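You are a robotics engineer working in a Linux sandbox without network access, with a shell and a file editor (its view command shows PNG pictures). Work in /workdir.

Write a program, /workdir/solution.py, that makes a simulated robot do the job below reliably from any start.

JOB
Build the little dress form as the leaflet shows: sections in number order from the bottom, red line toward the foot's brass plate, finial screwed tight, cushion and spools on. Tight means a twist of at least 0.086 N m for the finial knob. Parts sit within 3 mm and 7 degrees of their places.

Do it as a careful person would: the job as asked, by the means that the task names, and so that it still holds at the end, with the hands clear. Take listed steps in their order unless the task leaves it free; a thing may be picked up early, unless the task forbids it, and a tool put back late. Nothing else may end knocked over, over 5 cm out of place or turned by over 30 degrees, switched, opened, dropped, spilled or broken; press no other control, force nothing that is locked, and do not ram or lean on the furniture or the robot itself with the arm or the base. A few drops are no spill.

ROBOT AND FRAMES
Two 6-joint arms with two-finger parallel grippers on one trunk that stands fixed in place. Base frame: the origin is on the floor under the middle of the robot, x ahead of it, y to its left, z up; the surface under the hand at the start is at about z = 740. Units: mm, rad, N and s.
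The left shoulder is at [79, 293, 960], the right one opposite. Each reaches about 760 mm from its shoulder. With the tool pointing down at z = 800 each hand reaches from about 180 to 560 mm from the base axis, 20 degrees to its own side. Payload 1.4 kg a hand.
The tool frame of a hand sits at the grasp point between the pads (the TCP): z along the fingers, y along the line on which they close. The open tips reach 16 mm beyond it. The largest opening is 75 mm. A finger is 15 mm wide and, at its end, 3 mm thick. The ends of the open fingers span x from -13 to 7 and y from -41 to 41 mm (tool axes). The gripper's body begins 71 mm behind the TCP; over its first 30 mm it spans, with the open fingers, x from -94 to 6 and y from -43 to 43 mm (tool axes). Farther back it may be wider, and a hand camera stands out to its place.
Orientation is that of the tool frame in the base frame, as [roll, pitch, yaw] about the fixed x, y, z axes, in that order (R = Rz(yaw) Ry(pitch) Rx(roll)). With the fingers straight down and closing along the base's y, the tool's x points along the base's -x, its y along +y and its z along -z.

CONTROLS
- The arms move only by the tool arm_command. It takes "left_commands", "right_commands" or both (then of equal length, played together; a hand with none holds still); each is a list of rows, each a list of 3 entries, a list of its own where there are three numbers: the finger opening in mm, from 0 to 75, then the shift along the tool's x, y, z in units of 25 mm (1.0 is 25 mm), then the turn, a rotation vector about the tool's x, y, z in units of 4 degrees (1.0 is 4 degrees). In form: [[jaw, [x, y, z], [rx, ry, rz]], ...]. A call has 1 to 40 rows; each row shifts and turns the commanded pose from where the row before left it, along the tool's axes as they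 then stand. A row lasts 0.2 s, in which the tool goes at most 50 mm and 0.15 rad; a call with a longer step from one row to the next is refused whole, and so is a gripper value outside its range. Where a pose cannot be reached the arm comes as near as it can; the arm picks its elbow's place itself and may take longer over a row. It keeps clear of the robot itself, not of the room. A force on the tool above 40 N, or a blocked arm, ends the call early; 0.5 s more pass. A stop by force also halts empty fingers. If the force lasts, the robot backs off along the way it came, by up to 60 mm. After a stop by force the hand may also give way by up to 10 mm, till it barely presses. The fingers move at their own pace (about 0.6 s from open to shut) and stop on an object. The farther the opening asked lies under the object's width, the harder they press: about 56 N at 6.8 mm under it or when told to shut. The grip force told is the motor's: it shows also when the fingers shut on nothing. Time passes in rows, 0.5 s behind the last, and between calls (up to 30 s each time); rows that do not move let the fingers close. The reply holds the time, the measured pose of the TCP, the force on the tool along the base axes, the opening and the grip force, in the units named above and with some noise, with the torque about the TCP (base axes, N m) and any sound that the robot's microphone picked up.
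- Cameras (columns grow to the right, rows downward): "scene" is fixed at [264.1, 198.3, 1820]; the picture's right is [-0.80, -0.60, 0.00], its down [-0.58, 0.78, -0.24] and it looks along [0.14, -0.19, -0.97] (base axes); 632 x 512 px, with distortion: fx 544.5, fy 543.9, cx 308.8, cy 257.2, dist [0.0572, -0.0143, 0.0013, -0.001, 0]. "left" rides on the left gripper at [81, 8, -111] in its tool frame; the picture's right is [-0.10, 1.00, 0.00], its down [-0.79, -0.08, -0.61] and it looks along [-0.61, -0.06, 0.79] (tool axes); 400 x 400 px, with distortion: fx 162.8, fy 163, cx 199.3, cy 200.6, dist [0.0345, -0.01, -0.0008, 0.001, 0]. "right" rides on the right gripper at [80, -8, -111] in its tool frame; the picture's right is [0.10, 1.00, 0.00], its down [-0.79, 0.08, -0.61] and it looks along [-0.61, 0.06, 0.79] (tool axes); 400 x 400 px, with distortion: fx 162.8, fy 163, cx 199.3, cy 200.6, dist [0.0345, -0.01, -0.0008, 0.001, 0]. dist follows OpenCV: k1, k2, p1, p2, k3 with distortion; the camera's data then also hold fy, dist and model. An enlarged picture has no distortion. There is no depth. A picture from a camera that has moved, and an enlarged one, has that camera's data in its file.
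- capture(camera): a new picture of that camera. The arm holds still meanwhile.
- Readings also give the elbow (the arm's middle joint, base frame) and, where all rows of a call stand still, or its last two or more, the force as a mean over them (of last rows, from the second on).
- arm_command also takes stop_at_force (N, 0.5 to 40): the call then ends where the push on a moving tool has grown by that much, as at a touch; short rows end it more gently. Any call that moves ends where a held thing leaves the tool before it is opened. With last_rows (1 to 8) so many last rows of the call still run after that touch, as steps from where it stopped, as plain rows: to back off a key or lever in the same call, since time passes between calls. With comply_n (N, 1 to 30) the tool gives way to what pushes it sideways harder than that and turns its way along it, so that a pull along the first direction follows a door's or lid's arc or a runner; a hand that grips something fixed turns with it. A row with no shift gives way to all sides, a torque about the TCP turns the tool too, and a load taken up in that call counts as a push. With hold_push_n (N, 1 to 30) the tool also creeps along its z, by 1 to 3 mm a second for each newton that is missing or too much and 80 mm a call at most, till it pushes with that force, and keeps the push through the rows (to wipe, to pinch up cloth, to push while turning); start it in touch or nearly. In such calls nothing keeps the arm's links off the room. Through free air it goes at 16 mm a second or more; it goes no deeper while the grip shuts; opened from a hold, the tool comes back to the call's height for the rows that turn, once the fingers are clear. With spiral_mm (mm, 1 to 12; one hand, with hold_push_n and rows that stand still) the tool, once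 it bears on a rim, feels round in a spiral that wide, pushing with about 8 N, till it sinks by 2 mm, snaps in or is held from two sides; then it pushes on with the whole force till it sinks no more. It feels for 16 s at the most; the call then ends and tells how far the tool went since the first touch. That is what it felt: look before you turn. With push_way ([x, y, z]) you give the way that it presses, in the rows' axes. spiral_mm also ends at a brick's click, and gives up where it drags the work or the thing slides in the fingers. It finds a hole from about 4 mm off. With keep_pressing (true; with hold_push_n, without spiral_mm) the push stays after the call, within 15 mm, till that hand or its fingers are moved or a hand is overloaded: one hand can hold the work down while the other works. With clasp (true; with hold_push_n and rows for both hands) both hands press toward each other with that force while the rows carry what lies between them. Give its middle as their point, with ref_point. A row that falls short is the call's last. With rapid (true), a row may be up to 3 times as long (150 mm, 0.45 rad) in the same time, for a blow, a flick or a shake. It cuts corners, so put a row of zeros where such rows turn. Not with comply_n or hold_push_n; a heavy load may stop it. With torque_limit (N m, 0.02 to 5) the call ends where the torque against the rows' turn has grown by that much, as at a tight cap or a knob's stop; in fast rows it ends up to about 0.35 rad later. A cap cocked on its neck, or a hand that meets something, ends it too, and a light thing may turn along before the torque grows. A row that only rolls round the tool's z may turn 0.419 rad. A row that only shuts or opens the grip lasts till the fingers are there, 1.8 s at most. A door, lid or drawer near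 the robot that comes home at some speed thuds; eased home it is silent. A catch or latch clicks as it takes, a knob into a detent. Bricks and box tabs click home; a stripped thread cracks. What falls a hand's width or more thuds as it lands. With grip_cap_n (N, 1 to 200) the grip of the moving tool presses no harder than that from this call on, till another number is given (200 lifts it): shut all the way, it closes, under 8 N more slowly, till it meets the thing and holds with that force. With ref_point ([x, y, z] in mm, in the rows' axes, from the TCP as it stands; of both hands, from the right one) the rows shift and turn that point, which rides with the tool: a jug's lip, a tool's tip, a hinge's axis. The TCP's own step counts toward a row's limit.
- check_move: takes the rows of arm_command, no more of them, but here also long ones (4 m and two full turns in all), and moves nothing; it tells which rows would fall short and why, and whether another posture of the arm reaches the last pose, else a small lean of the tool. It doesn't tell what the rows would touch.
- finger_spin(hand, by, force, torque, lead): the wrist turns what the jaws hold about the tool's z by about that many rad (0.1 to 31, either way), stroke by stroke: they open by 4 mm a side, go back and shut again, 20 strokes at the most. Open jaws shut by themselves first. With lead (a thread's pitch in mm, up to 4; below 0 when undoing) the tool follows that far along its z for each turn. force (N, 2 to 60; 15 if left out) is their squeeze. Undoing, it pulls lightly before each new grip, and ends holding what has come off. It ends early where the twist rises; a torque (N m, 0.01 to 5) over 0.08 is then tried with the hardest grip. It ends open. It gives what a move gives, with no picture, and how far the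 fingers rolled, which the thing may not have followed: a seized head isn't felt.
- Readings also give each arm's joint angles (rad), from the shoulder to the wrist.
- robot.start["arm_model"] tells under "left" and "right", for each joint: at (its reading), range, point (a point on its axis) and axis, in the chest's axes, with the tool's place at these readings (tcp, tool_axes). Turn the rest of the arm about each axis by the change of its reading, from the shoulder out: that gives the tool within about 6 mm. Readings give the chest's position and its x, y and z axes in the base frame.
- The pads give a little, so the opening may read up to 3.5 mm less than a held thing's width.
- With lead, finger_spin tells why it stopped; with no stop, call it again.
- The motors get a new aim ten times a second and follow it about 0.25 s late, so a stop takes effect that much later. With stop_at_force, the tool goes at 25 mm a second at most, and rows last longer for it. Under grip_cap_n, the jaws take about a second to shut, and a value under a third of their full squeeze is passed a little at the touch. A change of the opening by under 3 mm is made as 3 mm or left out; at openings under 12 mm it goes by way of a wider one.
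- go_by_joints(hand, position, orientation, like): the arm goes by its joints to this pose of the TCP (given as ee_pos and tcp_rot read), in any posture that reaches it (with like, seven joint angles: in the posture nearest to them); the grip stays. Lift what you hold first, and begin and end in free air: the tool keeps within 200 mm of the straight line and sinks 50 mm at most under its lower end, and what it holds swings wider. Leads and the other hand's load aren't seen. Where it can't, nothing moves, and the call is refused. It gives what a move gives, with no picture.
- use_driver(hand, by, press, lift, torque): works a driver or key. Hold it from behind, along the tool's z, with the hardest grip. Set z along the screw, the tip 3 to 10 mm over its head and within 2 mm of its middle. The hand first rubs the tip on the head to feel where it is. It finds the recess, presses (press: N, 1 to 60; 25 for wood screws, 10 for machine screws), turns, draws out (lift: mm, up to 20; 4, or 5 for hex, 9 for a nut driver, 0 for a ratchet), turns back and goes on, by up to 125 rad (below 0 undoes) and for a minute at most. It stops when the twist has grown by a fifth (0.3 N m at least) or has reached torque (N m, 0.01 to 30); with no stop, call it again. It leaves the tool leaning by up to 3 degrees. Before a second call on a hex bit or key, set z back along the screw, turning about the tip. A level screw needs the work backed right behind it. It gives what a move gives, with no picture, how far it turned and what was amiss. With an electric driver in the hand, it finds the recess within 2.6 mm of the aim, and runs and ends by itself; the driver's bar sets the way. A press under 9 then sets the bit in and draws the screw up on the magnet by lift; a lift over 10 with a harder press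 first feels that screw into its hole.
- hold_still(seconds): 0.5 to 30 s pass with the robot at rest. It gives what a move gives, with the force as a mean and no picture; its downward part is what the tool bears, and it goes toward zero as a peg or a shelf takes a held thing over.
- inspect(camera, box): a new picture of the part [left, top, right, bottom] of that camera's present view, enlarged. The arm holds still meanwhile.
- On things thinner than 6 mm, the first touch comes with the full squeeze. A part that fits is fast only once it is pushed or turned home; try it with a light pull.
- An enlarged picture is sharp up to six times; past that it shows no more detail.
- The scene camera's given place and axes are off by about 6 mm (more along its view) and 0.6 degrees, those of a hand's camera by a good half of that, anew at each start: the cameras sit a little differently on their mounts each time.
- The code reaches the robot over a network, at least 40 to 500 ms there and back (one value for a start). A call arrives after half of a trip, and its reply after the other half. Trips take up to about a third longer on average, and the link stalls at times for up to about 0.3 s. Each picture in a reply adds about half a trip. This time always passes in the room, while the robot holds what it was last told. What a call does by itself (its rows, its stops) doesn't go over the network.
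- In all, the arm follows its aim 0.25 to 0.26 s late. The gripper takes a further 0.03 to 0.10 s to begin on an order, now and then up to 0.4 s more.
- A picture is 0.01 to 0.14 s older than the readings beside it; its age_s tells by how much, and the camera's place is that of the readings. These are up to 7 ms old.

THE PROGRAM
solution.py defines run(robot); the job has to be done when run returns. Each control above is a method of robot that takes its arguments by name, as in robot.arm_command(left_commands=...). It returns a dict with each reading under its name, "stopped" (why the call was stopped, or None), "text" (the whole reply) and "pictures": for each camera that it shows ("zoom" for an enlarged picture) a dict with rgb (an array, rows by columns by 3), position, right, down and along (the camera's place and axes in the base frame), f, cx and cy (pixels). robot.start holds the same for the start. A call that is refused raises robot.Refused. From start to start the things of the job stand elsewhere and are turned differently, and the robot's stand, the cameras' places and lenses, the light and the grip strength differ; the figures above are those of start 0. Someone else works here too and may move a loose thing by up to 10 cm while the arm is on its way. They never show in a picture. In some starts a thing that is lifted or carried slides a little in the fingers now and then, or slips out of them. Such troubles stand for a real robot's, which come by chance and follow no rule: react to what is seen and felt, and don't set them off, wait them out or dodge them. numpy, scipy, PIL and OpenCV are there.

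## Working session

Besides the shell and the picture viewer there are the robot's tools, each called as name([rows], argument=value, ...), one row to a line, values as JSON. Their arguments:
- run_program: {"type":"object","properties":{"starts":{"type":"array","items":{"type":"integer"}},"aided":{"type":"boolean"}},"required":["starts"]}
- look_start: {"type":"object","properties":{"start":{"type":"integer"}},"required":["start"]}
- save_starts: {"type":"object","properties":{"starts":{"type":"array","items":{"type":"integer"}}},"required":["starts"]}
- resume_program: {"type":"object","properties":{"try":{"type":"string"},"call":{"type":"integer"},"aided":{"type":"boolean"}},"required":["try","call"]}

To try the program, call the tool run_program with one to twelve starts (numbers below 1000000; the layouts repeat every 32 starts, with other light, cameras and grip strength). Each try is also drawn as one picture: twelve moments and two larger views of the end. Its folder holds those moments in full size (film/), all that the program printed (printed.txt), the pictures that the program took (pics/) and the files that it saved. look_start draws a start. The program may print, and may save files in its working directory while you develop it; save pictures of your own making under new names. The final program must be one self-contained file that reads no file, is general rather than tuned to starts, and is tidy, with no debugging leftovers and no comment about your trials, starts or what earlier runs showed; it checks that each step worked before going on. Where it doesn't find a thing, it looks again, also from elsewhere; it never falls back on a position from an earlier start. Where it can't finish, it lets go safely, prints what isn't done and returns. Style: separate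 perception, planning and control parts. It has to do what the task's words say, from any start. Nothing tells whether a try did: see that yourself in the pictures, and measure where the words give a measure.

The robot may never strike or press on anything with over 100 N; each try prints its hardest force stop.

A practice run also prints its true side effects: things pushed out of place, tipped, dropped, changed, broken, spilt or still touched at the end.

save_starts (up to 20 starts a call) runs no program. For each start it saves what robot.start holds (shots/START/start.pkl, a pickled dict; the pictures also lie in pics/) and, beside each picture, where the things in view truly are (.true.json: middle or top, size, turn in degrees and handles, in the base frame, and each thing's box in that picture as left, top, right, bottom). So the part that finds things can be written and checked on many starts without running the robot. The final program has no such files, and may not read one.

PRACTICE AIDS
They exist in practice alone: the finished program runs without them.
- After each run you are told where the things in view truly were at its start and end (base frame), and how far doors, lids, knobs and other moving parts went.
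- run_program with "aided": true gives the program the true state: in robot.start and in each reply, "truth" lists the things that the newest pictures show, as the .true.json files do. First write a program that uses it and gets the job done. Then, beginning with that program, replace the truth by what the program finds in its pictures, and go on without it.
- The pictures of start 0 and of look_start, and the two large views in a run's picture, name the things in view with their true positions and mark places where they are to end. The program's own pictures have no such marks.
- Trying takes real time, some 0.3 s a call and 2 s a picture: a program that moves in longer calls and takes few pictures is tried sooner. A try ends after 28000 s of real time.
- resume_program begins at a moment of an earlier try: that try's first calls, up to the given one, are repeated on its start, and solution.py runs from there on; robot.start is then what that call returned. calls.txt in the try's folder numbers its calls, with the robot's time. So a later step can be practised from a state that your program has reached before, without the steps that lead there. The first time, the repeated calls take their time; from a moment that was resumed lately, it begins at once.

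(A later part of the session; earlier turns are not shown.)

```bash
cd /workdir && cat src/h_handling.py src/j_job.py
```

```text
from g_control import *

# ======================================================================================================
# Skills: getting about, taking parts and putting them down
# ======================================================================================================

# Lookouts of the left arm, mirrored for the right: bearing and distance from the shoulder, height, turn, tilt.
LOOKOUTS = [(0.0, 310, 1000, 0.0, 0.05), (0.35, 400, 980, -0.9, 0.25), (0.3, 260, 990, -1.5, 0.05),
            (0.75, 270, 990, -0.3, 0.0), (0.35, 470, 980, 0.3, 0.3), (0.0, 450, 1000, 0.0, 0.3),
            (-0.25, 470, 940, 1.1, 0.35), (0.0, 300, 1020, 1.2, 0.55), (-0.24, 280, 1030, 0.9, 0.33),
            (-0.6, 480, 990, 0.45, 0.42), (-0.8, 340, 980, -0.6, 0.1), (-0.8, 400, 950, -0.75, 0.4)]
# How far a search strays from them, so that each one sees the table anew.
STRAYING = np.array([0.1, 20, 15, 0.25, 0.06])
PARKED = (0.6, 230, 1000, 0.0, 0.2)
# How far a part may shift and turn in the fingers.
IN_HAND = np.array([1.2, 0.7, 1.2, 0.03, 0.04, 0.02])
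# The same for a part on the form, between two looks.
ON_FORM = np.array([0.7, 0.7, 0.3, 0.006, 0.006, 0.01])
# Grips: one that leaves the cushion round, one that doesn't roll a part with slanting sides, and the hardest.
SOFT_SQUEEZE, SQUEEZE, FULL_GRIP = 6.0, 16.0, 200.0
FOOT_WEIGHT = 11.5


class Handling:
    """Works with one arm at a time, while the other is parked."""

    def __init__(self, robot):
        self.belief = Belief()
        self.arms = {side: Arm(robot, self.belief, side) for side in SIDES}
        self.eyes = {side: Eye(robot, self.belief, arm) for side, arm in self.arms.items()}
        self.planner, self.busy, self.built = None, None, []
        self.random = np.random.default_rng(0)

    def load(self, side):
        return next((name for name, holder in self.belief.holder.items() if holder == side), None)

    def bulk(self, side):
        """The opening of a hand, and its load with the pose in it."""
        arm, name = self.arms[side], self.load(side)
        return max(arm.gap, arm.jaw), name and (name, self.belief.poses[name])

    def clearance(self, side, q):
        return self.planner.room().clearance(side, q, *self.bulk(side))

    def route(self, side, q):
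        return self.planner.room().route(side, self.arms[side].q, q, *self.bulk(side))

    def travel(self, side, q):
        """Takes an arm through the room to a posture, after parking the other."""
        if self.busy not in (None, side):
            self.park()
        self.busy, route = side, self.route(side, q)
        if route is None:
            raise Setback("there is no free way")
        self.arms[side].follow(route, 140 if self.load(side) else 200)

    def park(self):
        if self.busy:
            self.travel(self.busy, posture(self.busy, *PARKED))
            self.busy = None

    def hover(self, side, T, *heights):
        """Travels to the first of some heights above a tool pose that is in reach."""
        for height in heights:
            q, margin = self.belief.readings_for(side, shift(0, 0, height) @ T)
            if margin > 0.03:
                return self.travel(side, q)
        raise Setback("a pose is out of reach")

    def rise(self, side, height):
        """Lifts a hand straight up as far as it reaches, or else up and back."""
        now = self.belief.hand(side)
        for way, share in itertools.product((UP, 0.6 * (UP - now[:3, 2])), (1, 0.7, 0.45)):
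            T = shift(*way * share * height) @ now
            if self.belief.readings_for(side, T)[1] > 0.02:
                return self.arms[side].glide(T)

    def survey(self):
        """Goes round all lookouts, high above the table: finds the parts, charts the rest, calibrates the arms."""
        for side, arm in self.arms.items():
            arm.jump(posture(side, *PARKED))
        for side, arm in self.arms.items():
            for number, lookout in enumerate(LOOKOUTS):
                arm.follow([posture(side, *lookout)])
                if number < 2:
                    self.eyes[side].check_fingers()
                self.eyes[side].sweep()
            arm.follow([posture(side, *PARKED)])
        self.planner = Planner(self.belief, *chart_table(self.eyes.values(), self.belief))

    def look_round(self, side, *fixed):
        """Checks the loose parts in sight. What was built goes along when the foot is moved."""
        self.eyes[side].sweep([*fixed, *self.built[1:]])
        for name in self.built[1:]:
            if "foot" not in self.belief.poses:
                self.belief.forget(name)
            elif name not in self.belief.poses:
                self.belief.put_on(name, "foot", self.belief.where("foot") @ PLACES[name][0], ON_FORM * 2)

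    def search(self):
        """Goes round the lookouts till no part is missing."""
        for eye in self.eyes.values():
            eye.tried.clear()
        for side in sorted(SIDES, key=lambda side: side != self.busy):
            lookouts = LOOKOUTS + STRAYING * self.random.uniform(-1, 1, np.shape(LOOKOUTS))
            postures = [q for q, margin in (joints(side, lookout_pose(side, *at)) for at in lookouts) if margin > 0.03]
            self.arms[side].jaw = WIDEST
            while postures:
                q = postures.pop(np.argmin([norm(q - self.arms[side].q) for q in postures]))
                if self.clearance(side, q) > 20 and self.route(side, q):
                    self.travel(side, q)
                    self.look_round(side)
                    if len(self.belief.poses) == len(SHAPES):
                        return
        raise Setback("can't find: " + ", ".join(name for name in ORDER if name not in self.belief.poses))

    def approach(self, move):
        """Brings the open hand over a part and makes sure of it and of its neighbours."""
        name, side = move.name, move.side
        self.arms[side].jaw = move.grasp.opening
        self.hover(side, self.belief.where(name) @ move.grasp.hand, HOVER + 15, HOVER, 25)
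        if not self.eyes[side].confirm(name, IN_HAND if self.belief.on_foot(name) else on_table(1.5, 0.04)):
            self.belief.forget(name)
            raise Setback(f"the {name} isn't where it was")
        self.look_round(side, name)

    def grip(self, move):
        """Brings the fingers round a part, by sight, and closes them."""
        name, side, grasp = move.name, move.side, move.grasp
        arm, eye, belief = self.arms[side], self.eyes[side], self.belief
        T = belief.where(name) @ grasp.hand
        if self.planner.room(name).reaches(side, T, grasp.opening, HOVER) < 1.5:
            raise Setback(f"there is no room to take the {name}")
        arm.settle(shift(0, 0, 22) @ T, 2.0, 4.0, 2)
        arm.glide(T)
        if not eye.confirm(name, on_table(0.7, 0.015)):
            raise Setback(f"the {name} isn't between the fingers")
        T = belief.where(name) @ grasp.hand
        note("at", arm.miss(T))
        for correct in (arm.glide, arm.glide, arm.ease, arm.glide):
            if norm(arm.miss(T) / [2.5, 2.5, 1.6]) > 1:
                correct(T)
                note("again", correct.__name__, arm.miss(T))
        held = inv(T) @ shift(*arm.miss(T)) @ belief.where(name)
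        held[1, 3] = inv(grasp.hand)[1, 3]
        arm.shut(SOFT_SQUEEZE if name == "cushion" else SQUEEZE if grasp.width > 24 else FULL_GRIP)
        note("gripped", name, "gap", arm.gap, "width", grasp.width, "force", arm.force, "moved", arm.miss(T))
        least, most = (3, grasp.opening - 3) if belief.fallen(name) else (0.85 * grasp.width - 2, 1.05 * grasp.width + 2.5)
        if not least < arm.gap < most:
            raise Setback(f"the fingers didn't close on the {name}")
        belief.put(name, held, IN_HAND, side)

    def pick(self, move):
        name, side = move.name, move.side
        self.grip(move)
        if name == "foot":
            self.arms[side].hoist(shift(0, 0, 27) @ self.belief.hand(side), FOOT_WEIGHT)
        else:
            self.rise(side, 22 + self.belief.on_foot(name) * PLACES[name][1])
        self.check_load(side)
        note("lifted", name, "gap", self.arms[side].gap, "force", self.arms[side].force, "moved", twist(move.grasp.hand @ self.belief.poses[name]) * [1, 1, 1, 57, 57, 57])

    def slide(self, move):
        """Draws a part that lies too far out over the felt: the foot half lifted, the cushion under a fingertip."""
        name, side, grasp = move.name, move.side, move.grasp
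        arm, T = self.arms[side], self.belief.where(name) @ grasp.hand
        if grasp.width:
            self.grip(move)
        else:
            arm.settle(shift(0, 0, 14) @ T, 2.0, 3.0)
            arm.glide(T, 25)
            self.belief.put(name, inv(grasp.hand), IN_HAND, side)
        arm.weight = FOOT_WEIGHT / 2 if grasp.width else -2.5
        arm.glide(T, 25)
        arm.glide(move.target @ grasp.hand, 35)
        note("slid", arm.miss(move.target @ grasp.hand), arm.force)
        self.release(side)

    def check_load(self, side):
        name = self.load(side)
        if self.arms[side].gap < 1.5 or not self.eyes[side].confirm(name, IN_HAND):
            raise Setback(f"the {name} isn't in the hand as it should be")

    def hand_for(self, name, target):
        """The tool pose that gives a held part a pose; a round part keeps its present turn."""
        if name in ROUND:
            target = target @ pose(rz(heading(inv(target) @ self.belief.where(name))))
        return target @ inv(self.belief.poses[name])

    def let_go(self, side):
        arm = self.arms[side]
        if arm.weight:
            arm.relax()
        if arm.gap > 1.5:
            arm.open(arm.gap + 14)

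    def set_down(self, side, target):
        arm, belief, name = self.arms[side], self.belief, self.load(side)
        self.hover(side, target @ inv(belief.poses[name]), 25, 15)
        self.look_round(side)
        self.check_load(side)
        T = self.hand_for(name, target)
        if self.planner.room().reaches(side, T, arm.gap + 12, 15) < 1.5:
            raise Setback(f"there is no room to put the {name} down")
        arm.settle(shift(0, 0, 12) @ T, 4.0, 2.5, 3)
        for depth in (1.5, 3.5, 6.0):
            arm.glide(shift(0, 0, -depth) @ T, 30)
            if arm.miss(T)[2] > -1.0:
                break
        note("down", arm.miss(T), arm.force)
        self.release(side)

    def release(self, side):
        """Leaves a held part on the table, and sees how it has come to rest."""
        belief, name = self.belief, self.load(side)
        now = belief.where(name)
        self.let_go(side)
        belief.put(name, standing(*now[:2, 3], heading(now)), on_table(1, 0.02))
        self.rise(side, HOVER)
        if lean(now) > 0.15 or not self.eyes[side].confirm(name, on_table(2, 0.04)):
            belief.forget(name)
            self.look_round(side)

    def lose(self, name):
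        self.belief.forget(name)

    def recover(self):
        """After a setback: gets the working hand clear and empty, and looks afresh."""
        side = self.busy
        if side is None:
            return
        arm, name = self.arms[side], self.load(side)
        arm.pause()
        if name and arm.gap < 1.5:
            note("DROPPED", name)
            self.lose(name)
            name = None
        if name is None and arm.jaw == 0:
            self.let_go(side)
        if self.clearance(side, arm.q) < 40:
            self.rise(side, HOVER)
        self.look_round(side)
        if name is None:
            return
        self.eyes[side].confirm(name, IN_HAND * 2)
        target = self.planner.spot_for_load(name, side, arm.gap)
        if target is None:
            return self.unload(side)
        self.set_down(side, target)

    def unload(self, side):
        """The last resort: lowers a load straight down till it all but touches something, and lets go."""
        now = self.belief.hand(side)
        poses = [shift(0, 0, -depth) @ now for depth in range(0, 400, 2)]
        free = list(itertools.takewhile(lambda T: self.belief.readings_for(side, T)[1] > 0.01
                                        and self.clearance(side, self.belief.readings_for(side, T)[0]) > 1, poses))
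        if free:
            self.arms[side].glide(free[-1], 40)
        self.let_go(side)
        self.belief.forget(self.load(side))
        self.rise(side, HOVER)
from i_building import *

# ======================================================================================================
# The job
# ======================================================================================================

MOST_TRIES = 8


class Job(Building):
    """Decides from the state of the work what comes next, and tries again after a setback."""

    def __init__(self, robot):
        super().__init__(robot)
        self.handy, self.tight, self.straight = set(), False, False
        self.tries, self.moves = collections.Counter(), collections.defaultdict(list)

    def plan(self, name, way, ghosts=(), away_from=None):
        return self.planner.plan(name, way, ghosts, self.moves[name], away_from)

    def begin(self, move):
        """Should the move fail, its grasp is less likely to be chosen again."""
        self.moves[move.name].append(move)
        self.approach(move)

    def shift_part(self, move):
        self.begin(move)
        if move.way == "slide":
            self.slide(move)
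        else:
            self.pick(move)
            self.set_down(move.side, move.target)
        if move.name in self.belief.poses and not self.belief.fallen(move.name):
            self.moves[move.name].clear()

    def stage(self, name):
        """Stands a part on a handier spot of the table, or else moves a neighbour that hems it in."""
        for part in [name] + [other for other in self.planner.neighbours(name) if other not in self.built]:
            moves = [self.plan(part, way, away_from=None if part == name else name) for way in ("lift", "slide")]
            if any(moves):
                return self.shift_part(min(filter(None, moves), key=lambda move: move.cost))
        raise Setback(f"no hand can take the {name}")

    def place_foot(self, name):
        """Stands the foot where both hands reach the top of the form, with its plate toward the robot if that works."""
        move = self.plan(name, "fit")
        if move is None:
            return self.stage(name)
        self.shift_part(move)
        if math.sin(heading(move.target)) < 0 or self.tries["place_foot", name] > 1:
            self.built.append(name)

    def make_handy(self, name):
        """Sees to it that a part can be taken for building once the form has grown to its place."""
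        if self.tries["make_handy", name] > 3 or self.plan(name, "fit", ORDER[1:ORDER.index(name)]):
            self.handy.add(name)
        else:
            self.stage(name)

    def add(self, name):
        move = self.plan(name, "fit")
        if move is None:
            return self.stage(name)
        self.begin(move)
        if not (self.belief.on_foot(name) and self.seated(move.side, name)):
            self.pick(move)
            self.fit(move)
        self.built.append(name)

    def find(self, name):
        """A bare foot that has been moved is stood on its site again."""
        if self.built == [name]:
            self.built.clear()
        self.search()

    def fasten(self, name):
        self.tighten()
        self.tight = True

    def finish(self, name):
        offsets = self.review(self.straighten())
        turns = [abs(offset[5]) for part, offset in offsets.items() if part in SECTIONS + ["hem board", "shoulder"]]
        if len(turns) < 5 or ndimage.median_filter(turns, 3, mode="mirror").max() > 0.08:
            raise Setback("the form isn't seen to be straight")
        self.straight = True

    def next_step(self):
        """The next thing to do and the part that it is about, or None when all is done."""
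        left = [name for name in ORDER if name not in self.built]
        missing = [name for name in ORDER if name not in self.belief.poses]
        if missing:
            return self.find, missing[0]
        fallen = [name for name in left if self.belief.fallen(name)]
        if fallen:
            return self.stage, fallen[0]
        if "foot" in left:
            blocking = [name for name in left[1:] if self.planner.in_the_way(name)]
            return (self.stage, blocking[0]) if blocking else (self.place_foot, "foot")
        self.planner.site = self.belief.where("foot").copy()
        awkward = [name for name in left if name not in self.handy]
        if awkward:
            return self.make_handy, min(awkward, key=lambda name: self.belief.where(name)[0, 3])
        if left:
            return self.add, left[0]
        if not self.tight:
            return self.fasten, "finial"
        return None if self.straight else (self.finish, "finial")

    def attempt(self, action, *arguments):
        try:
            action(*arguments)
        except (Setback, ValueError, LookupError) as setback:
            print("Setback:", setback)
            note("SETBACK", str(setback) if isinstance(setback, Setback) else "CRASH " + __import__("traceback").format_exc())
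            return False
        return True

    def work(self):
        while step := self.next_step():
            key = step[0].__name__, step[1]
            self.tries[key] += 1
            note("=====", *key)
            if self.tries[key] > MOST_TRIES:
                break
            if not self.attempt(*step) and not any(self.attempt(self.recover) for _ in range(4)):
                break
        if self.busy and self.load(self.busy):
            self.attempt(self.unload, self.busy)

    def report(self):
        left = [name for name in ORDER if name not in self.built]
        undone = (f"not on the form: {', '.join(left)}" if left else "the finial isn't tight" if not self.tight
                  else None if self.straight else "the form isn't seen to be straight")
        print(f"Not finished: {undone}." if undone else "The dress form is built and its finial is tight.")


def run(robot):
    job = Job(robot)
    if job.attempt(job.survey):
        job.work()
        job.attempt(job.park)
    job.report()
```

```bash
cd /workdir && cat src/g_control.py
```

```text
from f_planning import *

# ======================================================================================================
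# Control
# ======================================================================================================

# How far each joint trails its command, by friction, once it has moved.
FRICTION = np.array([0.0045, 0.014, 0.007, 0.007, 0.0075, 0.0065])
# A swing of the joints that overcomes their friction and hardly shifts the tool.
SWING = np.array([0.005, 0.0135, -0.0105, 0.008, 0.008, 0.0065])
# What the command must add to the joints for the sag of an empty arm.
BIAS = np.array([0.0, -0.004, -0.001, -0.001, 0.0, 0.0])
# How hard the joints hold against a load, in N mm for each rad.
STIFFNESS = np.array([85e3, 85e3, 85e3, 10e3, 10e3, 10e3])
# An arm that trails its command by much more than this counts as blocked.
MOST_LAG = 80.0


def paced(side, path, speed):
    """Postures, one to a row, along a chain of postures: easing in and out, at up to a speed in mm/s."""
    fine = np.vstack([np.linspace(a, b, 12, endpoint=False) for a, b in zip(path, path[1:])] + [path[-1]])
    poses = [forward(side, q) for q in fine]
    steps = np.array([twist(inv(A) @ B) for A, B in zip(poses, poses[1:])])
    lengths = np.max([norm(steps[:, :3], axis=1), 330 * norm(steps[:, 3:], axis=1),
                      280 * abs(np.diff(fine, axis=0)).max(1)], 0)
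    way = np.concatenate([[0], np.cumsum(lengths + 1e-6)])
    ramp = 2 + int(speed / 80)
    count = int(way[-1] / (0.2 * speed)) + ramp
    pace = np.minimum((np.minimum(np.arange(count), np.arange(count)[::-1]) + 1) / ramp, 1)
    marks = np.cumsum(pace) / pace.sum() * way[-1]
    return list(np.column_stack([np.interp(marks, way, angles) for angles in fine.T]))


class Arm:
    """Moves one arm along joint paths and keeps the belief up with its readings."""

    def __init__(self, robot, belief, side):
        self.robot, self.belief, self.side = robot, belief, side
        self.jaw, self.camera_offsets, self.bias, self.weight = WIDEST, [], BIAS, 0.0
        self.aim = self.read_joints(robot.start)
        self.take(robot.start)

    def read_joints(self, reply):
        q = np.delete(reply[f"{self.side}_joint angles"], 2) - np.array([0, 0, 1, 1, 1, 0]) * math.pi / 2
        return q * [-1, 1, 1, 1, -1, -1] if self.side == "left" else q

    def take(self, reply):
        self.q, self.gap = self.read_joints(reply), reply[f"{self.side}_finger_gap"]
        self.force, self.torque = (np.array(reply[f"{self.side}_{what}"]) for what in ("force", "torque"))
        self.stopped, self.fresh = reply["stopped"], True
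        if f"{self.side} hand out of reach" in reply["text"]:
            self.stopped = "a pose is out of reach"
        if self.stopped:
            self.aim = self.q
        self.belief.read(self.side, self.q, self.aim - self.command(self.q), self.weight)

    def read_camera(self, camera):
        """A picture's camera pose is a finer reading than the joints', but for a fixed offset."""
        T = camera @ inv(MOUNT[self.side])
        if self.fresh:
            self.camera_offsets.append(T[:3, 3] - forward(self.side, self.q)[:3, 3])
        T[:3, 3] -= np.mean(self.camera_offsets, 0)
        self.q, self.fresh = joints(self.side, T)[0], False
        self.belief.read(self.side, self.q, self.aim - self.command(self.q), self.weight)

    def command(self, q, push=0.0):
        """The aim at which the arm rests at joint readings, bearing its load and pressing down with a force."""
        T, points, axes = chain(self.side, q)
        levers = np.cross(axes, T[:3, 3] - points)
        give = (self.weight - push) * levers[:, 2] / STIFFNESS
        return q + self.bias + give * MOST_LAG / max(norm(give @ levers), MOST_LAG)

    def order(self, control, aim, **arguments):
        try:
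            reply = control(**arguments)
        except self.robot.Refused as refusal:
            raise Setback(str(refusal)) from refusal
        self.aim = aim
        self.take(reply)

    def jump(self, q):
        """Goes by joints through free air; afterwards the robot's command is known exactly."""
        T = forward(self.side, q)
        self.order(self.robot.go_by_joints, q, hand=self.side, position=T[:3, 3].tolist(),
                   orientation=Rotation.from_matrix(T[:3, :3]).as_euler("xyz").tolist())

    def play(self, aims, **options):
        """Plays one row for each aim."""
        for first in range(0, len(aims), 40):
            chunk = aims[first:first + 40]
            poses = [forward(self.side, q) for q in [self.aim, *chunk]]
            steps = [twist(inv(A) @ B) for A, B in zip(poses, poses[1:])]
            rows = [[float(self.jaw), (step[:3] / 25).tolist(), (step[3:] / math.radians(4)).tolist()]
                    for step in steps]
            self.order(self.robot.arm_command, chunk[-1], **{f"{self.side}_commands": rows}, **options)
            if self.stopped:
                raise Setback(self.stopped)

    def follow(self, postures, speed=200.0):
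        """Goes through postures and comes to rest in the last."""
        self.bias = BIAS
        aims = [self.command(q) for q in postures]
        aims[-1] += np.sign(postures[-1] - [self.q, *postures][-2]) * FRICTION
        self.play(paced(self.side, [self.aim, *aims], speed) + [aims[-1]] * 2)
        self.jump(aims[-1])

    def line(self, T):
        """Joint readings along the straight way to a true tool pose."""
        now = self.belief.hand(self.side)
        count = int(norm(T[:3, 3] - now[:3, 3]) / 15) + 1
        path = [self.belief.readings_for(self.side, blend(now, T, (k + 1) / count)) for k in range(count)]
        if path[-1][1] < 0:
            raise Setback("a pose is out of reach")
        return [q for q, _ in path]

    def glide(self, T, speed=60.0):
        """Takes the tool straight to a true pose, leading each joint by its friction or by the lead that it has."""
        path = self.line(T)
        way = np.clip((path[-1] - self.q) / 0.004, -1, 1)
        lead = way * np.clip(np.sign(way) * (self.aim - self.command(self.q)), FRICTION, 1.7 * FRICTION)
        self.play(paced(self.side, [self.aim, *(self.command(q) + lead for q in path)], speed))

    def trace(self, poses, speed=150.0, **options):
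        """Takes the tool through true poses, leading each joint by its friction in the way that it then moves."""
        path = paced(self.side, [self.q] + [self.belief.readings_for(self.side, T)[0] for T in poses], speed)
        leads = np.clip(np.diff([self.q, *path], axis=0) / 0.002, -1, 1) * FRICTION
        self.play([self.command(q) + lead for q, lead in zip(path, leads)], **options)

    def miss(self, T):
        """How far the tool is short of a pose."""
        return T[:3, 3] - self.belief.hand(self.side)[:3, 3]

    def ease(self, T, speed=60.0):
        """Goes straight to a pose and swings out there, which leaves the joints free of their friction."""
        path = self.line(T)
        aims = [self.command(q) for q in path]
        approach = paced(self.side, [self.aim, *aims], speed) if norm(self.miss(T)) > 4 else []
        swings = [aims[-1] + size * (-1) ** k * SWING for k, size in enumerate(np.linspace(1.9, 0.5, 8))]
        self.play(approach + [aim for aim in swings for _ in range(2)] + aims[-1:])
        self.bias = self.bias + 0.5 * np.clip(path[-1] - self.q, -0.03, 0.03)

    def settle(self, T, across, along, tries=3):
        """Eases to a pose till it is met sideways and in height."""
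        for _ in range(tries):
            self.ease(T)
            miss = self.miss(T)
            note("settle", miss)
            if norm(miss[:2]) < across and abs(miss[2]) < along:
                break

    def hoist(self, T, weight):
        """Lifts a heavy load to a pose, and corrects the guess of its weight by how far the arm sags."""
        for share in (0.35, 0.7):
            self.weight = share * weight
            self.glide(self.belief.hand(self.side))
        self.weight = weight
        for _ in range(4):
            self.glide(T)
            note("hoist", self.weight, self.miss(T), self.force)
            if abs(self.miss(T)[2]) < 9:
                break
            self.weight = float(np.clip(self.weight + self.miss(T)[2] / 5, 0, 15))

    def wiggle(self, poses, push):
        """Goes through poses with swinging joints, which keeps friction away, and at the last presses down."""
        path = [self.belief.readings_for(self.side, T)[0] for T in poses]
        aims = [self.command(q) for q in path] + [self.command(path[-1], push * min(k / 5, 1)) for k in range(8)]
        sizes = [1.9] * (len(aims) - 2) + [1.1, 0.0]
        self.play([aim + size * (-1) ** k * SWING for k, (aim, size) in enumerate(zip(aims, sizes)) for _ in range(2)])

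    def relax(self):
        """Stays in place, neither pressing nor bearing anything."""
        self.weight, self.bias = 0.0, BIAS if self.weight else self.bias
        self.glide(self.belief.hand(self.side))

    def shut(self, force):
        self.jaw = 0.0
        self.play([self.aim] * 3, grip_cap_n=force)

    def open(self, jaw):
        self.jaw = min(jaw, WIDEST)
        self.pause()

    def pause(self):
        self.play([self.aim] * 3)

    def steady(self):
        """A stretched arm swings on after a move; waits till it is still."""
        for _ in range(8 if self.fresh and self.q[2] < STRETCHED else 0):
            before = self.q
            self.pause()
            if abs(self.q - before).max() < 0.003:
                break
```

```bash
cd /workdir && grep -n "blocked" -B6 -A3 runs/039_start143/log.txt | cut -c1-220 | head -70; grep -h "hoist" runs/039_*/log.txt | cut -c1-140 | head -40
```

```text
294-[c185 p90 t250] settle [1.6 0.9 3.5] 
295-[c187 p91 t251] measure foot q=0.64 n=219 px=0.46 True 2.04  chi=1
296-[c187 p91 t251] at [ 0.3 -2.6 -2.5] 
297-[c188 p91 t253] again glide [-1.3 -3.4 -2.6] 
298-[c189 p91 t254] again glide [-0.   1.7 -0.4] 
299-[c190 p91 t255] gripped foot gap 20.00 width 20.00 force [0.1 0.4 1.7] moved [-0.9 -0.3 -0.6] 
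300:[c193 p91 t261] STOPPED arm_command stopped in row 7 (right hand): the arm was blocked; the commanded pose is now the measured one 
301:[c193 p91 t261] SETBACK stopped in row 7 (right hand): the arm was blocked; the commanded pose is now the measured one 
302-[c196 p92 t265] measure shoulder q=0.83 n=55 px=1.63 True 2.17  chi=8
303-[c196 p92 t265] measure pole q=0.69 n=86 px=0.91 True 1.00  chi=6
304-[c196 p92 t265] measure neck q=0.86 n=25 px=1.99 True 0.88  chi=2
--
320-[c212 p97 t290] settle [ 0.5 -2.8 -1.9] 
321-[c213 p97 t294] settle [-0.5  0.3  0.9] 
322-[c215 p98 t295] measure foot q=0.60 n=208 px=0.46 True 2.04  chi=5
323-[c215 p98 t295] at [-0.8 -0.9 -4.4] 
324-[c216 p98 t296] again glide [-0.5  0.1  0.1] 
325-[c217 p98 t298] gripped foot gap 20.00 width 20.00 force [-3.4 -2.5 -0.1] moved [ 1.  -1.7  1.1] 
326:[c220 p98 t303] STOPPED arm_command stopped in row 7 (right hand): the arm was blocked; the commanded pose is now the measured one 
327:[c220 p98 t303] SETBACK stopped in row 7 (right hand): the arm was blocked; the commanded pose is now the measured one 
328-[c224 p99 t308] measure shoulder q=0.86 n=56 px=1.62 True 1.56  chi=2
329-[c224 p99 t308] measure pole q=0.76 n=99 px=0.89 True 0.85  chi=4
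330-[c224 p99 t308] measure neck q=0.74 n=21 px=1.98 True 0.83  chi=1
[c179 p80 t245] hoist 11.50 [ 1.5 -1.8  5.5] [  1.1  -1.4 -12.6] 
[c210 p87 t303] hoist 11.50 [3.6 1.2 9.8] [  0.7   0.  -11.1] 
[c211 p87 t304] hoist 13.45 [0.7 1.  3.2] [  1.3  -0.6 -11.6] 
[c192 p93 t303] hoist 11.50 [2.5 1.7 1.9] [  0.3  -0.5 -11.3] 
[c206 p92 t348] hoist 11.50 [2.6 0.7 3.2] [  0.2   0.1 -12.2] 
[c188 p89 t238] hoist 11.50 [ 1.5 -2.4  3.1] [ -0.6   0.2 -12.3] 
[c223 p106 t378] hoist 11.50 [ 0.2 -0.9  6.7] [  0.2  -0.4 -11.9] 
[c194 p80 t330] hoist 11.50 [-0.5 -1.4  4.9] [  2.9   3.  -11. ] 
[c186 p83 t253] hoist 11.50 [-3.1 -0.6  2.1] [  1.8   0.7 -11.2] 
[c213 p95 t325] hoist 11.50 [-2.8 -1.3  1.6] [  5.3   3.1 -11.1] 
[c207 p90 t314] hoist 11.50 [ 1.9 -0.6  3. ] [  0.   -0.1 -10.9] 
[c248 p105 t346] hoist 11.50 [-1.7 -1.8  4.7] [ -0.5  -0.1 -12.6] 
[c279 p115 t395] hoist 11.50 [0.3 1.4 1.5] [  0.5  -0.4 -11.4] 
```

```bash
cd /workdir && cat src/f_planning.py
```

```text
from e_eyes import *

# ======================================================================================================
# Planning
# ======================================================================================================

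# Each part in the leaflet's order: its place on the foot, and how far above that it starts to engage.
PLACES = {"foot": (shift(0, 0, 0), 0.0), "blue spool": (shift(-PIN, 0, 12), 34.4), "cushion": (shift(0, 0, 12), 20.0),
          "yellow spool": (shift(PIN, 0, 12), 34.4), "pole": (shift(0, 0, 14), 18.0),
          "hem board": (shift(0, 0, 94), 12.7),
          **{name: (shift(0, 0, 112 + SECTION * i), PEG) for i, name in enumerate(SECTIONS + ["shoulder"])},
          "neck": (shift(0, 0, 280), 25.8), "finial": (shift(0, 0, 298), 7.8)}
ORDER = list(PLACES)
TILTS = (0.1, 0.25, 0.38, 0.48, 0.58, 0.68, 0.76, 0.82, 0.87, 0.92, 0.97, 1.02, 1.05, 1.08, 1.13, 1.18, 1.23, 1.3)
AZIMUTHS = np.arange(24) * math.tau / 24
HOVER = 45.0
# Fingers that close along a steeper slope than this have the part lying on the lower one.
MOST_ROLL = 0.55
# The middle of a wrist camera's housing, and how far that stands out sideways and downward.
CAMERA_BODY, CAMERA_RADIUS, CAMERA_DEPTH = (0, 0, -6), 21.0, 17.0

Hold = collections.namedtuple("Hold", "height cost azimuths x roll", defaults=(AZIMUTHS, 0.0, 0.0))
Grasp = collections.namedtuple("Grasp", "hand width opening cost")
Move = collections.namedtuple("Move", "name way side grasp target cost")
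Strokes = collections.namedtuple("Strokes", "side grasp first last")


def holds_of(name, firm):
    """Where a part can be pinched. The first hold is the firm one; those with a roll reach the farthest."""
    lengthwise, square_on, base = [0, math.pi], np.arange(4) * math.pi / 2, SHAPES[name].height - PEG
    pegs = [Hold(base + height, cost - r / 2, x=x, roll=roll)
            for x, r in PEGS for height, cost, roll in ((1.2, 5, 0), (2.2, 8, 0.3))]
    spool = [Hold(12, 0), Hold(18, 0.5), Hold(24, 1.5), Hold(27, 4)]
    holds = {
        "foot": [Hold(14.5, 0, square_on)],
        "pole": [Hold(82.2, 1, square_on), Hold(58, 0)],
        "blue spool": spool, "yellow spool": spool,
        "cushion": [Hold(3, 0), Hold(7, 1.5)],
        "neck": [Hold(3, 0), Hold(7, 0.5), Hold(11, 1.5)],
        "finial": [Hold(2.8, 0), Hold(14, 0.5), Hold(18, 5, roll=0.55)],
        "hem board": [Hold(4, 0, lengthwise), *pegs],
        "shoulder": [Hold(24, 0), Hold(30, 1), Hold(37, 2)],
    }.get(name, [Hold(3, 0, lengthwise), *pegs])
    return holds[:1] if firm else holds


@functools.lru_cache(None)
def grasps_of(name, side, firm):
    """Hand poses in the frame of an upright part. Firm ones are good for building with, and for lifting the foot."""
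    grasps, skin = [], SHAPES[name].skin
    for height, cost, azimuths, x, roll in holds_of(name, firm):
        within = skin[(skin[:, 2] > height - 0.5) & (skin[:, 2] < height + 16)]
        if x or name == "foot":
            within = within[norm(within[:, :2] - [x, 0], axis=1) < 15]
        if name == "foot":
            within = np.pad(square(10), ((0, 0), (0, 1)))
        tilts = TILTS[:4] if firm and name == "foot" else TILTS[-8:] if roll else TILTS
        for azimuth in azimuths:
            across = (within - [x, 0, 0]) @ rz(azimuth)[:, 1]
            width, middle = np.ptp(across), (across.min() + across.max()) / 2
            shorts = [0.0] if firm or width < 25 or name == "pole" else [0.0, 0.12 * width, 0.22 * width]
            for tilt, short, turn in itertools.product(tilts, shorts, {roll, -roll}):
                if width < WIDEST - 7 and (not short or tilt > 0.7):
                    past = -0.5 if x and roll else 6 * math.sin(tilt) - 8 * math.cos(tilt) - short
                    edge = [x, 0, height] + rz(azimuth) @ [past, middle, 0]
                    hand = tool(edge, azimuth, tilt) @ pose(rz(turn)) @ shift(-FINGER_FRONT, 0, -TIP)
                    grasps.append(Grasp(hand, width, min(width + (8 if roll else 20), WIDEST),
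                                        cost + 20 * short / width + 2 * abs(tilt - 0.4)))
    return [grasp for grasp in grasps if headroom(side, grasp.hand, grasp.opening, low=True) > 3]


def grasps_when_fallen(name, side, T):
    """Hand poses with level fingers, in the frame of a part that lies at a pose. Narrow places are the best."""
    centre, grasps = carry(T, SHAPES[name].centre), []
    points = carry(T, SHAPES[name].skin) - centre
    axis = T[:3, 2] if abs(T[2, 2]) < 0.85 else T[:3, 0]
    shares = (0, -0.2, 0.2) + {"pole": (-0.33, 0.33), "shoulder": (-0.5, 0.5)}.get(name, ())
    for azimuth in math.atan2(axis[1], axis[0]) + AZIMUTHS[::2 if name in ROUND and T[2, 2] < -0.85 else 6]:
        turned = points @ rz(azimuth)
        for x in np.ptp(turned[:, 0]) * np.array(shares):
            within = turned[abs(turned[:, 0] - x) < 8]
            width, (_, y, z) = np.ptp(within[:, 1]), (within.min(0) + within.max(0)) / 2
            for tilt, height in itertools.product((-0.7, -0.6, -0.45, -0.3, -0.15, 0.1, 0.4, 0.6, 0.75, 0.88), (0, 4)):
                hand = tool(centre + rz(azimuth) @ [x, y, z + height], azimuth, tilt) @ shift(-1, 0, -9)
                if width < WIDEST - 7 and headroom(side, shift(0, 0, -TABLE) @ hand, width + 20, low=True) > 3:
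                    cost = abs(x) / 15 + height / 4 + width / 12
                    grasps.append(Grasp(inv(T) @ hand, width, min(width + 20, WIDEST), cost))
    return grasps


def hooks_of_cushion():
    """Poses of a shut hand, rolled on its side, with a fingertip just over the far half of the cushion."""
    ways = itertools.product(AZIMUTHS, (0, 6, -6, 11, -11), (0.9, 1.0, 1.1, 1.2), (1.57, -1.57))
    return [Grasp(tool(rz(azimuth) @ [21, aside, 23.2], azimuth, tilt) @ pose(rz(roll), -UP * TIP),
                  0.0, 0.0, 5 + 3 * tilt + abs(aside) / 8) for azimuth, aside, tilt, roll in ways]


def headroom(side, T, gap, low):
    """How far a hand, at one or many poses, stays above the plane z = 0. With low, the fingertips may touch it."""
    corners = [(x, y * (gap / 2 + w), z, 1) for x, w, z in ((7, 3, TIP), (-4.5, 3, TIP), (-94, 23, -53), (12, 23, -58))
               for y in (-1, 1)] + [MOUNT[side] @ [*CAMERA_BODY, 1]]
    return (T[..., 2, :] @ np.array(corners).T + ([30 * low] * 4 + [0] * 4 + [-CAMERA_DEPTH])).min(-1)


def box_distance(*beyond):
    """Distance to a box, from how far points lie beyond it along each axis."""
    beyond = np.array(beyond)
    return np.sqrt((np.maximum(beyond, 0) ** 2).sum(0)) + np.minimum(beyond.max(0), 0)


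def rod_distance(points, a, b, radius):
    share = np.clip((points - a) @ (b - a) / ((b - a) @ (b - a)), 0, 1)
    return norm(points - a - share[:, None] * (b - a), axis=1) - radius


def finger_distance(points, gap):
    """Distance from points in the tool's frame to the fingers."""
    x, y, z = points.T
    levels, *faces = np.array(FINGER).T
    back, inner, outer = (np.interp(z, levels, face) for face in faces)
    y = abs(y) - gap / 2
    return box_distance(np.maximum(x - FINGER_FRONT, 0.74 * (back - x)), np.maximum(inner - y, y - outer),
                        np.maximum(z - TIP, levels[0] - z))


def body_distance(points, side, gap):
    """Distance from points in the tool's frame to the palm, the motor and the camera."""
    x, y, z = points.T
    palm = box_distance(abs(x + 42) - 52, abs(y) - max(45, gap / 2 + 24), abs(z + 80) - 22)
    motor = rod_distance(points, np.array([-44, 0, -101.0]), -HAND, 36)
    camera = carry(MOUNT[side], CAMERA_BODY)
    stalk = rod_distance(points, np.array([-20, 0, -135.0]), camera, 9)
    return np.min([palm, motor, stalk, norm(points - camera, axis=1) - CAMERA_RADIUS], 0)


def own_body():
    """Points on the bench that the arms stand on, and on their columns."""
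    across = np.arange(-520, 520, 9)
    bench = [(163, y, z) for y in across for z in range(760, 857, 9)] + [(x, y, 857) for y in across for x in range(64, 164, 9)]
    return np.vstack([bench] + [np.pad(disc(60), ((0, 0), (0, 1))) + shoulder + UP * z
                                for shoulder in SHOULDER.values() for z in range(-100, 50, 12)])


class Room:
    """The things to keep clear of, as points."""

    def __init__(self, belief, fixtures, things):
        self.belief = belief
        self.points = np.vstack([fixtures] + [carry(T, SHAPES[name].skin) for name, T in things])
        self.tall = self.points[self.points[:, 2] > TABLE + 70][::3]

    def clearance(self, side, q, gap, load=None, low=False):
        """The least distance from an arm and its load (name, pose in the hand) to anything.

        With low, the fingertips and the load may come down to the table.
        """
        T = self.belief.hand(side, q)
        offsets = self.points - carry(T, [0, 0, -70])
        points = carry(inv(T), self.points[np.einsum("ij,ij->i", offsets, offsets) < 190 ** 2])
        least = [60.0, headroom(side, shift(0, 0, -TABLE) @ T, gap, low)]
        if len(points):
            least += [finger_distance(points, gap).min(), body_distance(points, side, gap).min() - 3]
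        if load and not low:
            shape = SHAPES[load[0]]
            least.append(carry(T @ load[1], shape.vertices)[:, 2].min() - TABLE)
            if len(points):
                x, y, z = carry(inv(load[1]), points).T
                a, b, c = np.maximum(shape.high, -shape.low)
                rim = (np.hypot(x / a, y / b) - 1.05) * b
                least.append(box_distance(rim, np.maximum(z - c, -z)).min())
        if len(self.tall):
            _, _, elbow, wrist, knuckle, _ = chain(side, q)[1]
            least += [rod_distance(self.tall, a, b, 48).min() for a, b in ((elbow, wrist), (wrist, knuckle))]
        return min(least)

    def reaches(self, side, T, gap, rise):
        """The clearance on the way straight down to a tool pose from a height; below zero if out of reach."""
        least = 60.0
        for height in (0, rise, rise / 2):
            q, margin = self.belief.readings_for(side, shift(0, 0, height) @ T)
            if margin < 0.03:
                return -1.0
            least = min(least, self.clearance(side, q, gap, low=True), 4 + 60 * margin)
            if least < 0:
                break
        return least

    def route(self, side, start, goal, gap, load=None):
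        """Joint postures that lead from start to goal clear of everything, or None.

        The shortest way through a web of postures is checked leg by leg, and a blocked leg is taken out of the web.
        """
        random = np.random.default_rng(0)
        for wanted, strays in ((24, 0), (12, 20), (5, 40)):
            nodes = [start, goal] + [posture(side, bearing, 250, 1000, 0, 0.3) for bearing in (-0.5, 0.0, 0.5)]
            for end in (start, goal):
                T = forward(side, end)
                inward = (SHOULDER[side] - T[:3, 3]) * [1, 1, 0]
                steps = [inward * pull + UP * rise for pull in (0, 0.15, 0.35) for rise in (0, 35, 90, 160, 250)][1:]
                steps += list(random.normal(size=(strays, 3)) * 35 + 0.08 * inward + UP * 35)
                nodes += [q for q, margin in (joints(side, shift(*step) @ T) for step in steps) if margin > 0.05]
            room = np.array([self.clearance(side, q, gap, load) for q in nodes])
            marks = np.array([carry(forward(side, q), [(0, 0, 0), (80, 0, -110), (-90, 0, -60)]) for q in nodes])
            lengths = norm(marks[:, None] - marks[None], axis=3).max(2)
            usable = (room > wanted) | (np.arange(len(nodes)) < 2)
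            web = (lengths + 15) * np.outer(usable, usable)

            @functools.lru_cache(None)
            def free(a, b):
                shares = np.linspace(0, 1, int(lengths[a, b] / (6 + wanted / 2)) + 3)[1:-1]
                return all(self.clearance(side, nodes[a] + share * (nodes[b] - nodes[a]), gap, load)
                           >= min(wanted, room[a] - 2 + 0.15 * share * lengths[a, b],
                                  room[b] - 2 + 0.15 * (1 - share) * lengths[a, b])
                           for share in shares[np.argsort(abs(shares - 0.5))])

            while (onward := dijkstra(web, indices=1, return_predecessors=True)[1])[0] >= 0:
                way = [0]
                while way[-1] != 1:
                    way.append(onward[way[-1]])
                blocked = next(((a, b) for a, b in zip(way, way[1:]) if not free(a, b)), None)
                if blocked is None:
                    return [nodes[i] for i in way[1:]]
                web[blocked], web[blocked[::-1]] = 0, 0
        return None


def lookout_pose(side, bearing, distance, height, turn, tilt):
    """The pose of a hand at a bearing and distance from its shoulder; the right arm mirrors the left."""
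    sign = SIDES[side]
    position = SHOULDER[side] * [1, 1, 0] + rz(sign * bearing) @ [distance, 0, height]
    return tool(position, sign * (bearing + turn), tilt)


def posture(side, *lookout):
    return joints(side, lookout_pose(side, *lookout))[0]


def crowding(clearance):
    """What it costs to work with little room."""
    return 12 / clearance if clearance > 3 else math.inf


class Planner:
    """Chooses the site for the form, and which hand takes a part how and where to."""

    def __init__(self, belief, top, fixtures):
        self.belief, self.fixtures = belief, np.vstack([fixtures, own_body()])
        self.free = cv2.distanceTransform(top.astype(np.uint8), cv2.DIST_L2, 5) * CELL
        sites = [standing(x, y, -math.pi / 2) for x in (345, 330, 360) for y in (0, -25, 25, -50, 50)]
        rim = np.pad(oval(100, 70), ((0, 0), (0, 1)))
        self.site = max(sites, key=lambda T: min(self.elbow_room(carry(T, rim)).min(), 20))

    def elbow_room(self, points):
        """How far points of the table are from its edges and from things that aren't parts."""
        return self.free[cells_of(points)]

    def room(self, *left_out, ghosts=()):
        """The room as believed, with ghosts of parts where they are to end."""
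        things = [(name, T) for name, T in self.belief.poses.items()
                  if name not in left_out and name not in self.belief.holder]
        return Room(self.belief, self.fixtures, things + [(name, self.site @ PLACES[name][0]) for name in ghosts])

    def in_the_way(self, name):
        """Whether a part lies where the foot is to stand or where the hands work round it."""
        x, y, _ = carry(inv(self.site) @ self.belief.where(name), SHAPES[name].vertices).T
        return np.hypot(x / 112, y / 85).min() < (1.6 if name == "pole" else 1)

    def neighbours(self, name):
        """The parts that lie near a part or near the hand's way to it, nearest first."""
        now = self.belief.where(name)[:3, 3]
        inward = min(((shoulder - now) * [1, 1, 0] for shoulder in SHOULDER.values()), key=norm)
        gaps = {other: rod_distance(T[None, :3, 3], now, now + inward * 90 / norm(inward), SHAPES[other].radius)[0]
                for other, T in self.belief.poses.items() if other != name}
        return sorted((other for other in gaps if gaps[other] < SHAPES[name].radius + 45), key=gaps.get)

    def places_on_form(self, name):
        """The poses, all alike, in which a part may end."""
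        if name == "foot":
            return [(standing(*self.site[:2, 3], -math.pi / 2), 0.0), (standing(*self.site[:2, 3], math.pi / 2), 8.0)]
        turns = 24 if name in ROUND else 4 if name == "pole" else 1
        return [(self.site @ PLACES[name][0] @ pose(rz(math.tau * k / turns)), 0.0) for k in range(turns)]

    def places_inward(self, name, side):
        """Poses nearer to a shoulder to which a part can be slid without meeting anything."""
        shape, now = SHAPES[name], self.belief.where(name)
        inward = (SHOULDER[side] - now[:3, 3]) * [1, 1, 0]
        others, places = cKDTree(self.room(name).points[:, :2]), []
        for length, swing in itertools.product((90, 60, 35), (0, 0.35, -0.35, 0.7, -0.7)):
            step = rz(swing) @ inward * length / norm(inward)
            swept = np.vstack([carry(now, shape.vertices) + step * share for share in np.linspace(0.2, 1, 9)])
            if norm(inward) > 540 and others.query(swept[:, :2])[0].min() > 10 and self.elbow_room(swept).min() > 5:
                places.append((shift(*step) @ now, abs(swing) + 60 / length))
        return places

    def places_on_table(self, name, side, away_from=None, radius=None):
        """Free spots near a part or at a radius from the shoulder, and turns there, that suit building with it."""
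        shape, now = SHAPES[name], self.belief.where(name)
        spots = MAP_POINTS[::8, ::8].reshape(-1, 3)
        away = spots - SHOULDER[side]
        distance, bearing = norm(away[:, :2], axis=1), np.arctan2(away[:, 1], away[:, 0])
        others = self.room(name, ghosts=["foot"]).points
        others = cKDTree(others[others[:, 2] < TABLE + 60, :2])
        space = np.minimum(others.query(spots[:, :2], distance_upper_bound=200)[0], self.elbow_room(spots))
        space -= shape.size / 2 if lean(now) > 0.5 else shape.radius
        unhandy = abs(distance - radius) / 50 if radius else abs(distance - 380) / 200
        costs = (norm(spots - now[:3, 3], axis=1) / 250 + 45 / np.clip(space, 1, 60) + unhandy
                 + np.maximum(260 - norm(spots - self.site[:3, 3], axis=1), 0) / 25)
        if away_from:
            costs[norm(spots - self.belief.where(away_from)[:3, 3], axis=1) < 230] = math.inf
        costs[(space < 18) | (distance < 230) | (distance > 540) | (abs(bearing) > 0.8)] = math.inf
        building = SIDES[side] * math.pi / 2 + heading(self.site)
        places = []
        for _ in range(10):
            best = costs.argmin()
            if costs[best] == math.inf:
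                break
            for turn in np.arange(-9, 9) * math.pi / 9:
                awkward = 0 if name in ROUND or name == "pole" else min(abs(turn) ** 3 / 3, 4)
                places.append((standing(*spots[best, :2], bearing[best] + turn - building), costs[best] + awkward))
            costs[norm(spots - spots[best], axis=1) < 50] = math.inf
        return places

    def places_leaning(self, name, side):
        """Ways to put down a part that isn't upright. Best are those from which it drops onto its underside.

        Next best is to leave it on its side the other way round: near with its top outward, or far with it inward.
        """
        shape, now, places = SHAPES[name], self.belief.where(name), []
        sense = 1 if now[:2, 2] @ (now[:3, 3] - SHOULDER[side])[:2] < 0 else -1
        spots = [(spot, cost, (spot[:3, 3] - SHOULDER[side])[:2])
                 for radius in (270, 440) for spot, cost in self.places_on_table(name, side, radius=radius)[:36]]
        for azimuth in math.atan2(now[2, 1], now[2, 0]) + AZIMUTHS[::2 if lean(now) > 2.6 else 24]:
            for slant in (0.0, 0.25, 0.5, 0.75, 1.0, 1.15, 1.3, 1.5, 1.75, lean(now)):
                rest = shape.resting(ry(-slant) @ rz(-azimuth))
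                end = slant and shape.topples(azimuth, slant + 0.1)
                for spot, cost, outward in spots:
                    awkward = sense * (3 * spot[:2, 0] @ outward / norm(outward) + (norm(outward) - 355) / 50)
                    lying = 20 + 3 * abs(end - 1.4) + 10 * (end > lean(now) - 1) + awkward
                    places.append((spot @ rest, 0.3 * cost + (lying if end else 5 * slant)))
        return places

    def choices(self, name, way, side, away_from):
        """The grasps, and the targets with their costs, for a way of moving a part."""
        if way == "fit":
            return grasps_of(name, side, True), self.places_on_form(name)
        if self.belief.fallen(name):
            return grasps_when_fallen(name, side, self.belief.where(name)), self.places_leaning(name, side) * (way == "lift")
        if way == "slide":
            grasps = grasps_of(name, side, False) if name == "foot" else hooks_of_cushion() if name == "cushion" else []
            return grasps, self.places_inward(name, side) if grasps else []
        return grasps_of(name, side, False), [] if name == "foot" else self.places_on_table(name, side, away_from)

    def best_end(self, name, side, hand, width, fitting, targets, room, budget):
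        """The cheapest of some targets for a part with a hand at a pose in its frame, and its cost."""
        rise = PLACES[name][1] + 14 if fitting and name != "foot" else 25
        ends, best = [], None
        hands = shift(0, 0, -TABLE) @ np.array([target for target, _ in targets]) @ hand
        possible = (headroom(side, hands, width + 12, low=True) > 3) & (abs(hands[:, 2, 1]) < MOST_ROLL)
        for target, cost in itertools.compress(targets, possible):
            if cost > budget or len(ends) > 40:
                continue
            q, margin = joints(side, shift(0, 0, rise) @ target @ hand)
            if fitting and name == "finial":
                margin = min(margin, joints(side, target @ pose(rz(-1.2), UP * rise) @ hand)[1])
            if margin > 0.02:
                tight = joints(side, shift(0, 0, rise + 25) @ target @ hand)[1] < 0.05
                ends.append((cost + 0.15 * q[5] ** 2 + 0.3 / (margin + 0.1) + 1.5 * tight, target))
        for cost, target in sorted(ends, key=lambda end: end[0])[:12]:
            if cost + 0.2 > budget:
                break
            cost += crowding(room.reaches(side, target @ hand, width + 12, rise))
            if cost < budget:
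                best, budget = target, cost
        return best, budget

    def plan(self, name, way, ghosts=(), shunned=(), away_from=None):
        """The best move to "fit" a part, or to "lift" or "slide" it to a handier spot; None if there is none."""
        now, skin = self.belief.where(name), SHAPES[name].skin
        room, best, best_cost = self.room(name, ghosts=ghosts), None, math.inf
        below = [ghost for ghost in ghosts if ORDER.index(ghost) < ORDER.index(name)]
        goal_room = self.room(name, ghosts=below) if way == "fit" else room
        for side in SIDES:
            grasps, targets = self.choices(name, way, side, away_from)
            targets, options = sorted(targets, key=lambda target: target[1]), []
            for grasp in grasps if targets else []:
                q, margin = joints(side, shift(*(SHOULDER[side] - now[:3, 3]) * [0.02, 0.02, 0]) @ now @ grasp.hand)
                if margin > 0:
                    again = sum(side == other.side and norm(grasp.hand[:3, :3] - other.grasp.hand[:3, :3]) < 0.3
                                for other in shunned)
                    options.append((grasp.cost + 0.15 * q[5] ** 2 + 0.2 / (margin + 0.1) + 2 * again, grasp))
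            for cost, grasp in sorted(options, key=lambda option: option[0]):
                if cost + targets[0][1] + 0.6 > best_cost:
                    break
                points = carry(inv(grasp.hand), skin)
                if min(finger_distance(points, grasp.opening).min() - 0.5 + 5 * abs((now @ grasp.hand)[2, 1]),
                       body_distance(points, side, grasp.opening).min() - 5) < 0:
                    continue
                overreach = max(STRETCHED - 0.25 - self.belief.readings_for(side, now @ grasp.hand)[0][2], 0)
                if overreach and way == "fit":
                    continue
                cost += 30 * overreach + crowding(room.reaches(side, now @ grasp.hand, grasp.opening, HOVER))
                if cost + targets[0][1] < best_cost:
                    target, extra = self.best_end(name, side, grasp.hand, grasp.width, way == "fit", targets,
                                                  goal_room, best_cost - cost)
                    if target is not None:
                        best, best_cost = Move(name, way, side, grasp, target, cost + extra), cost + extra
        note("plan", name, way, best and best.side, best_cost, best and math.acos(-(now @ best.grasp.hand)[2, 2]), best and lean(best.target))
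        return best

    def spot_for_load(self, name, side, gap):
        """Where on the table to put a part as it now sits in a hand; None if nowhere."""
        targets = sorted(self.places_on_table(name, side) + self.places_leaning(name, side), key=lambda end: end[1])
        hand = inv(self.belief.poses[name])
        return self.best_end(name, side, hand, gap, False, targets, self.room(), math.inf)[0] if targets else None

    def plan_strokes(self, side):
        """A grasp of the finial on the form, and the azimuths from and to which a hand can turn it."""
        centre = self.belief.where("finial")[:3, 3]
        bearing = math.atan2(*(centre - SHOULDER[side])[1::-1])
        options = []
        for grasp in grasps_of("finial", side, True):
            if abs(heading(grasp.hand @ pose(DOWN))) < 1e-3:
                poses = {swing: [pose(rz(bearing + sign * swing), centre + UP * rise) @ grasp.hand
                                 for sign in (1, 0, -1) for rise in (-6, 10)] for swing in (0.85, 0.7, 0.55, 0.4)}
                options += [(grasp.cost - 4 * swing, swing, grasp) for swing in poses
                            if all(self.belief.readings_for(side, T)[1] > 0.1 for T in poses[swing])]
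        if not options:
            return None
        _, swing, grasp = min(options, key=lambda option: option[0])
        return Strokes(side, grasp, bearing + swing, bearing - swing)
```

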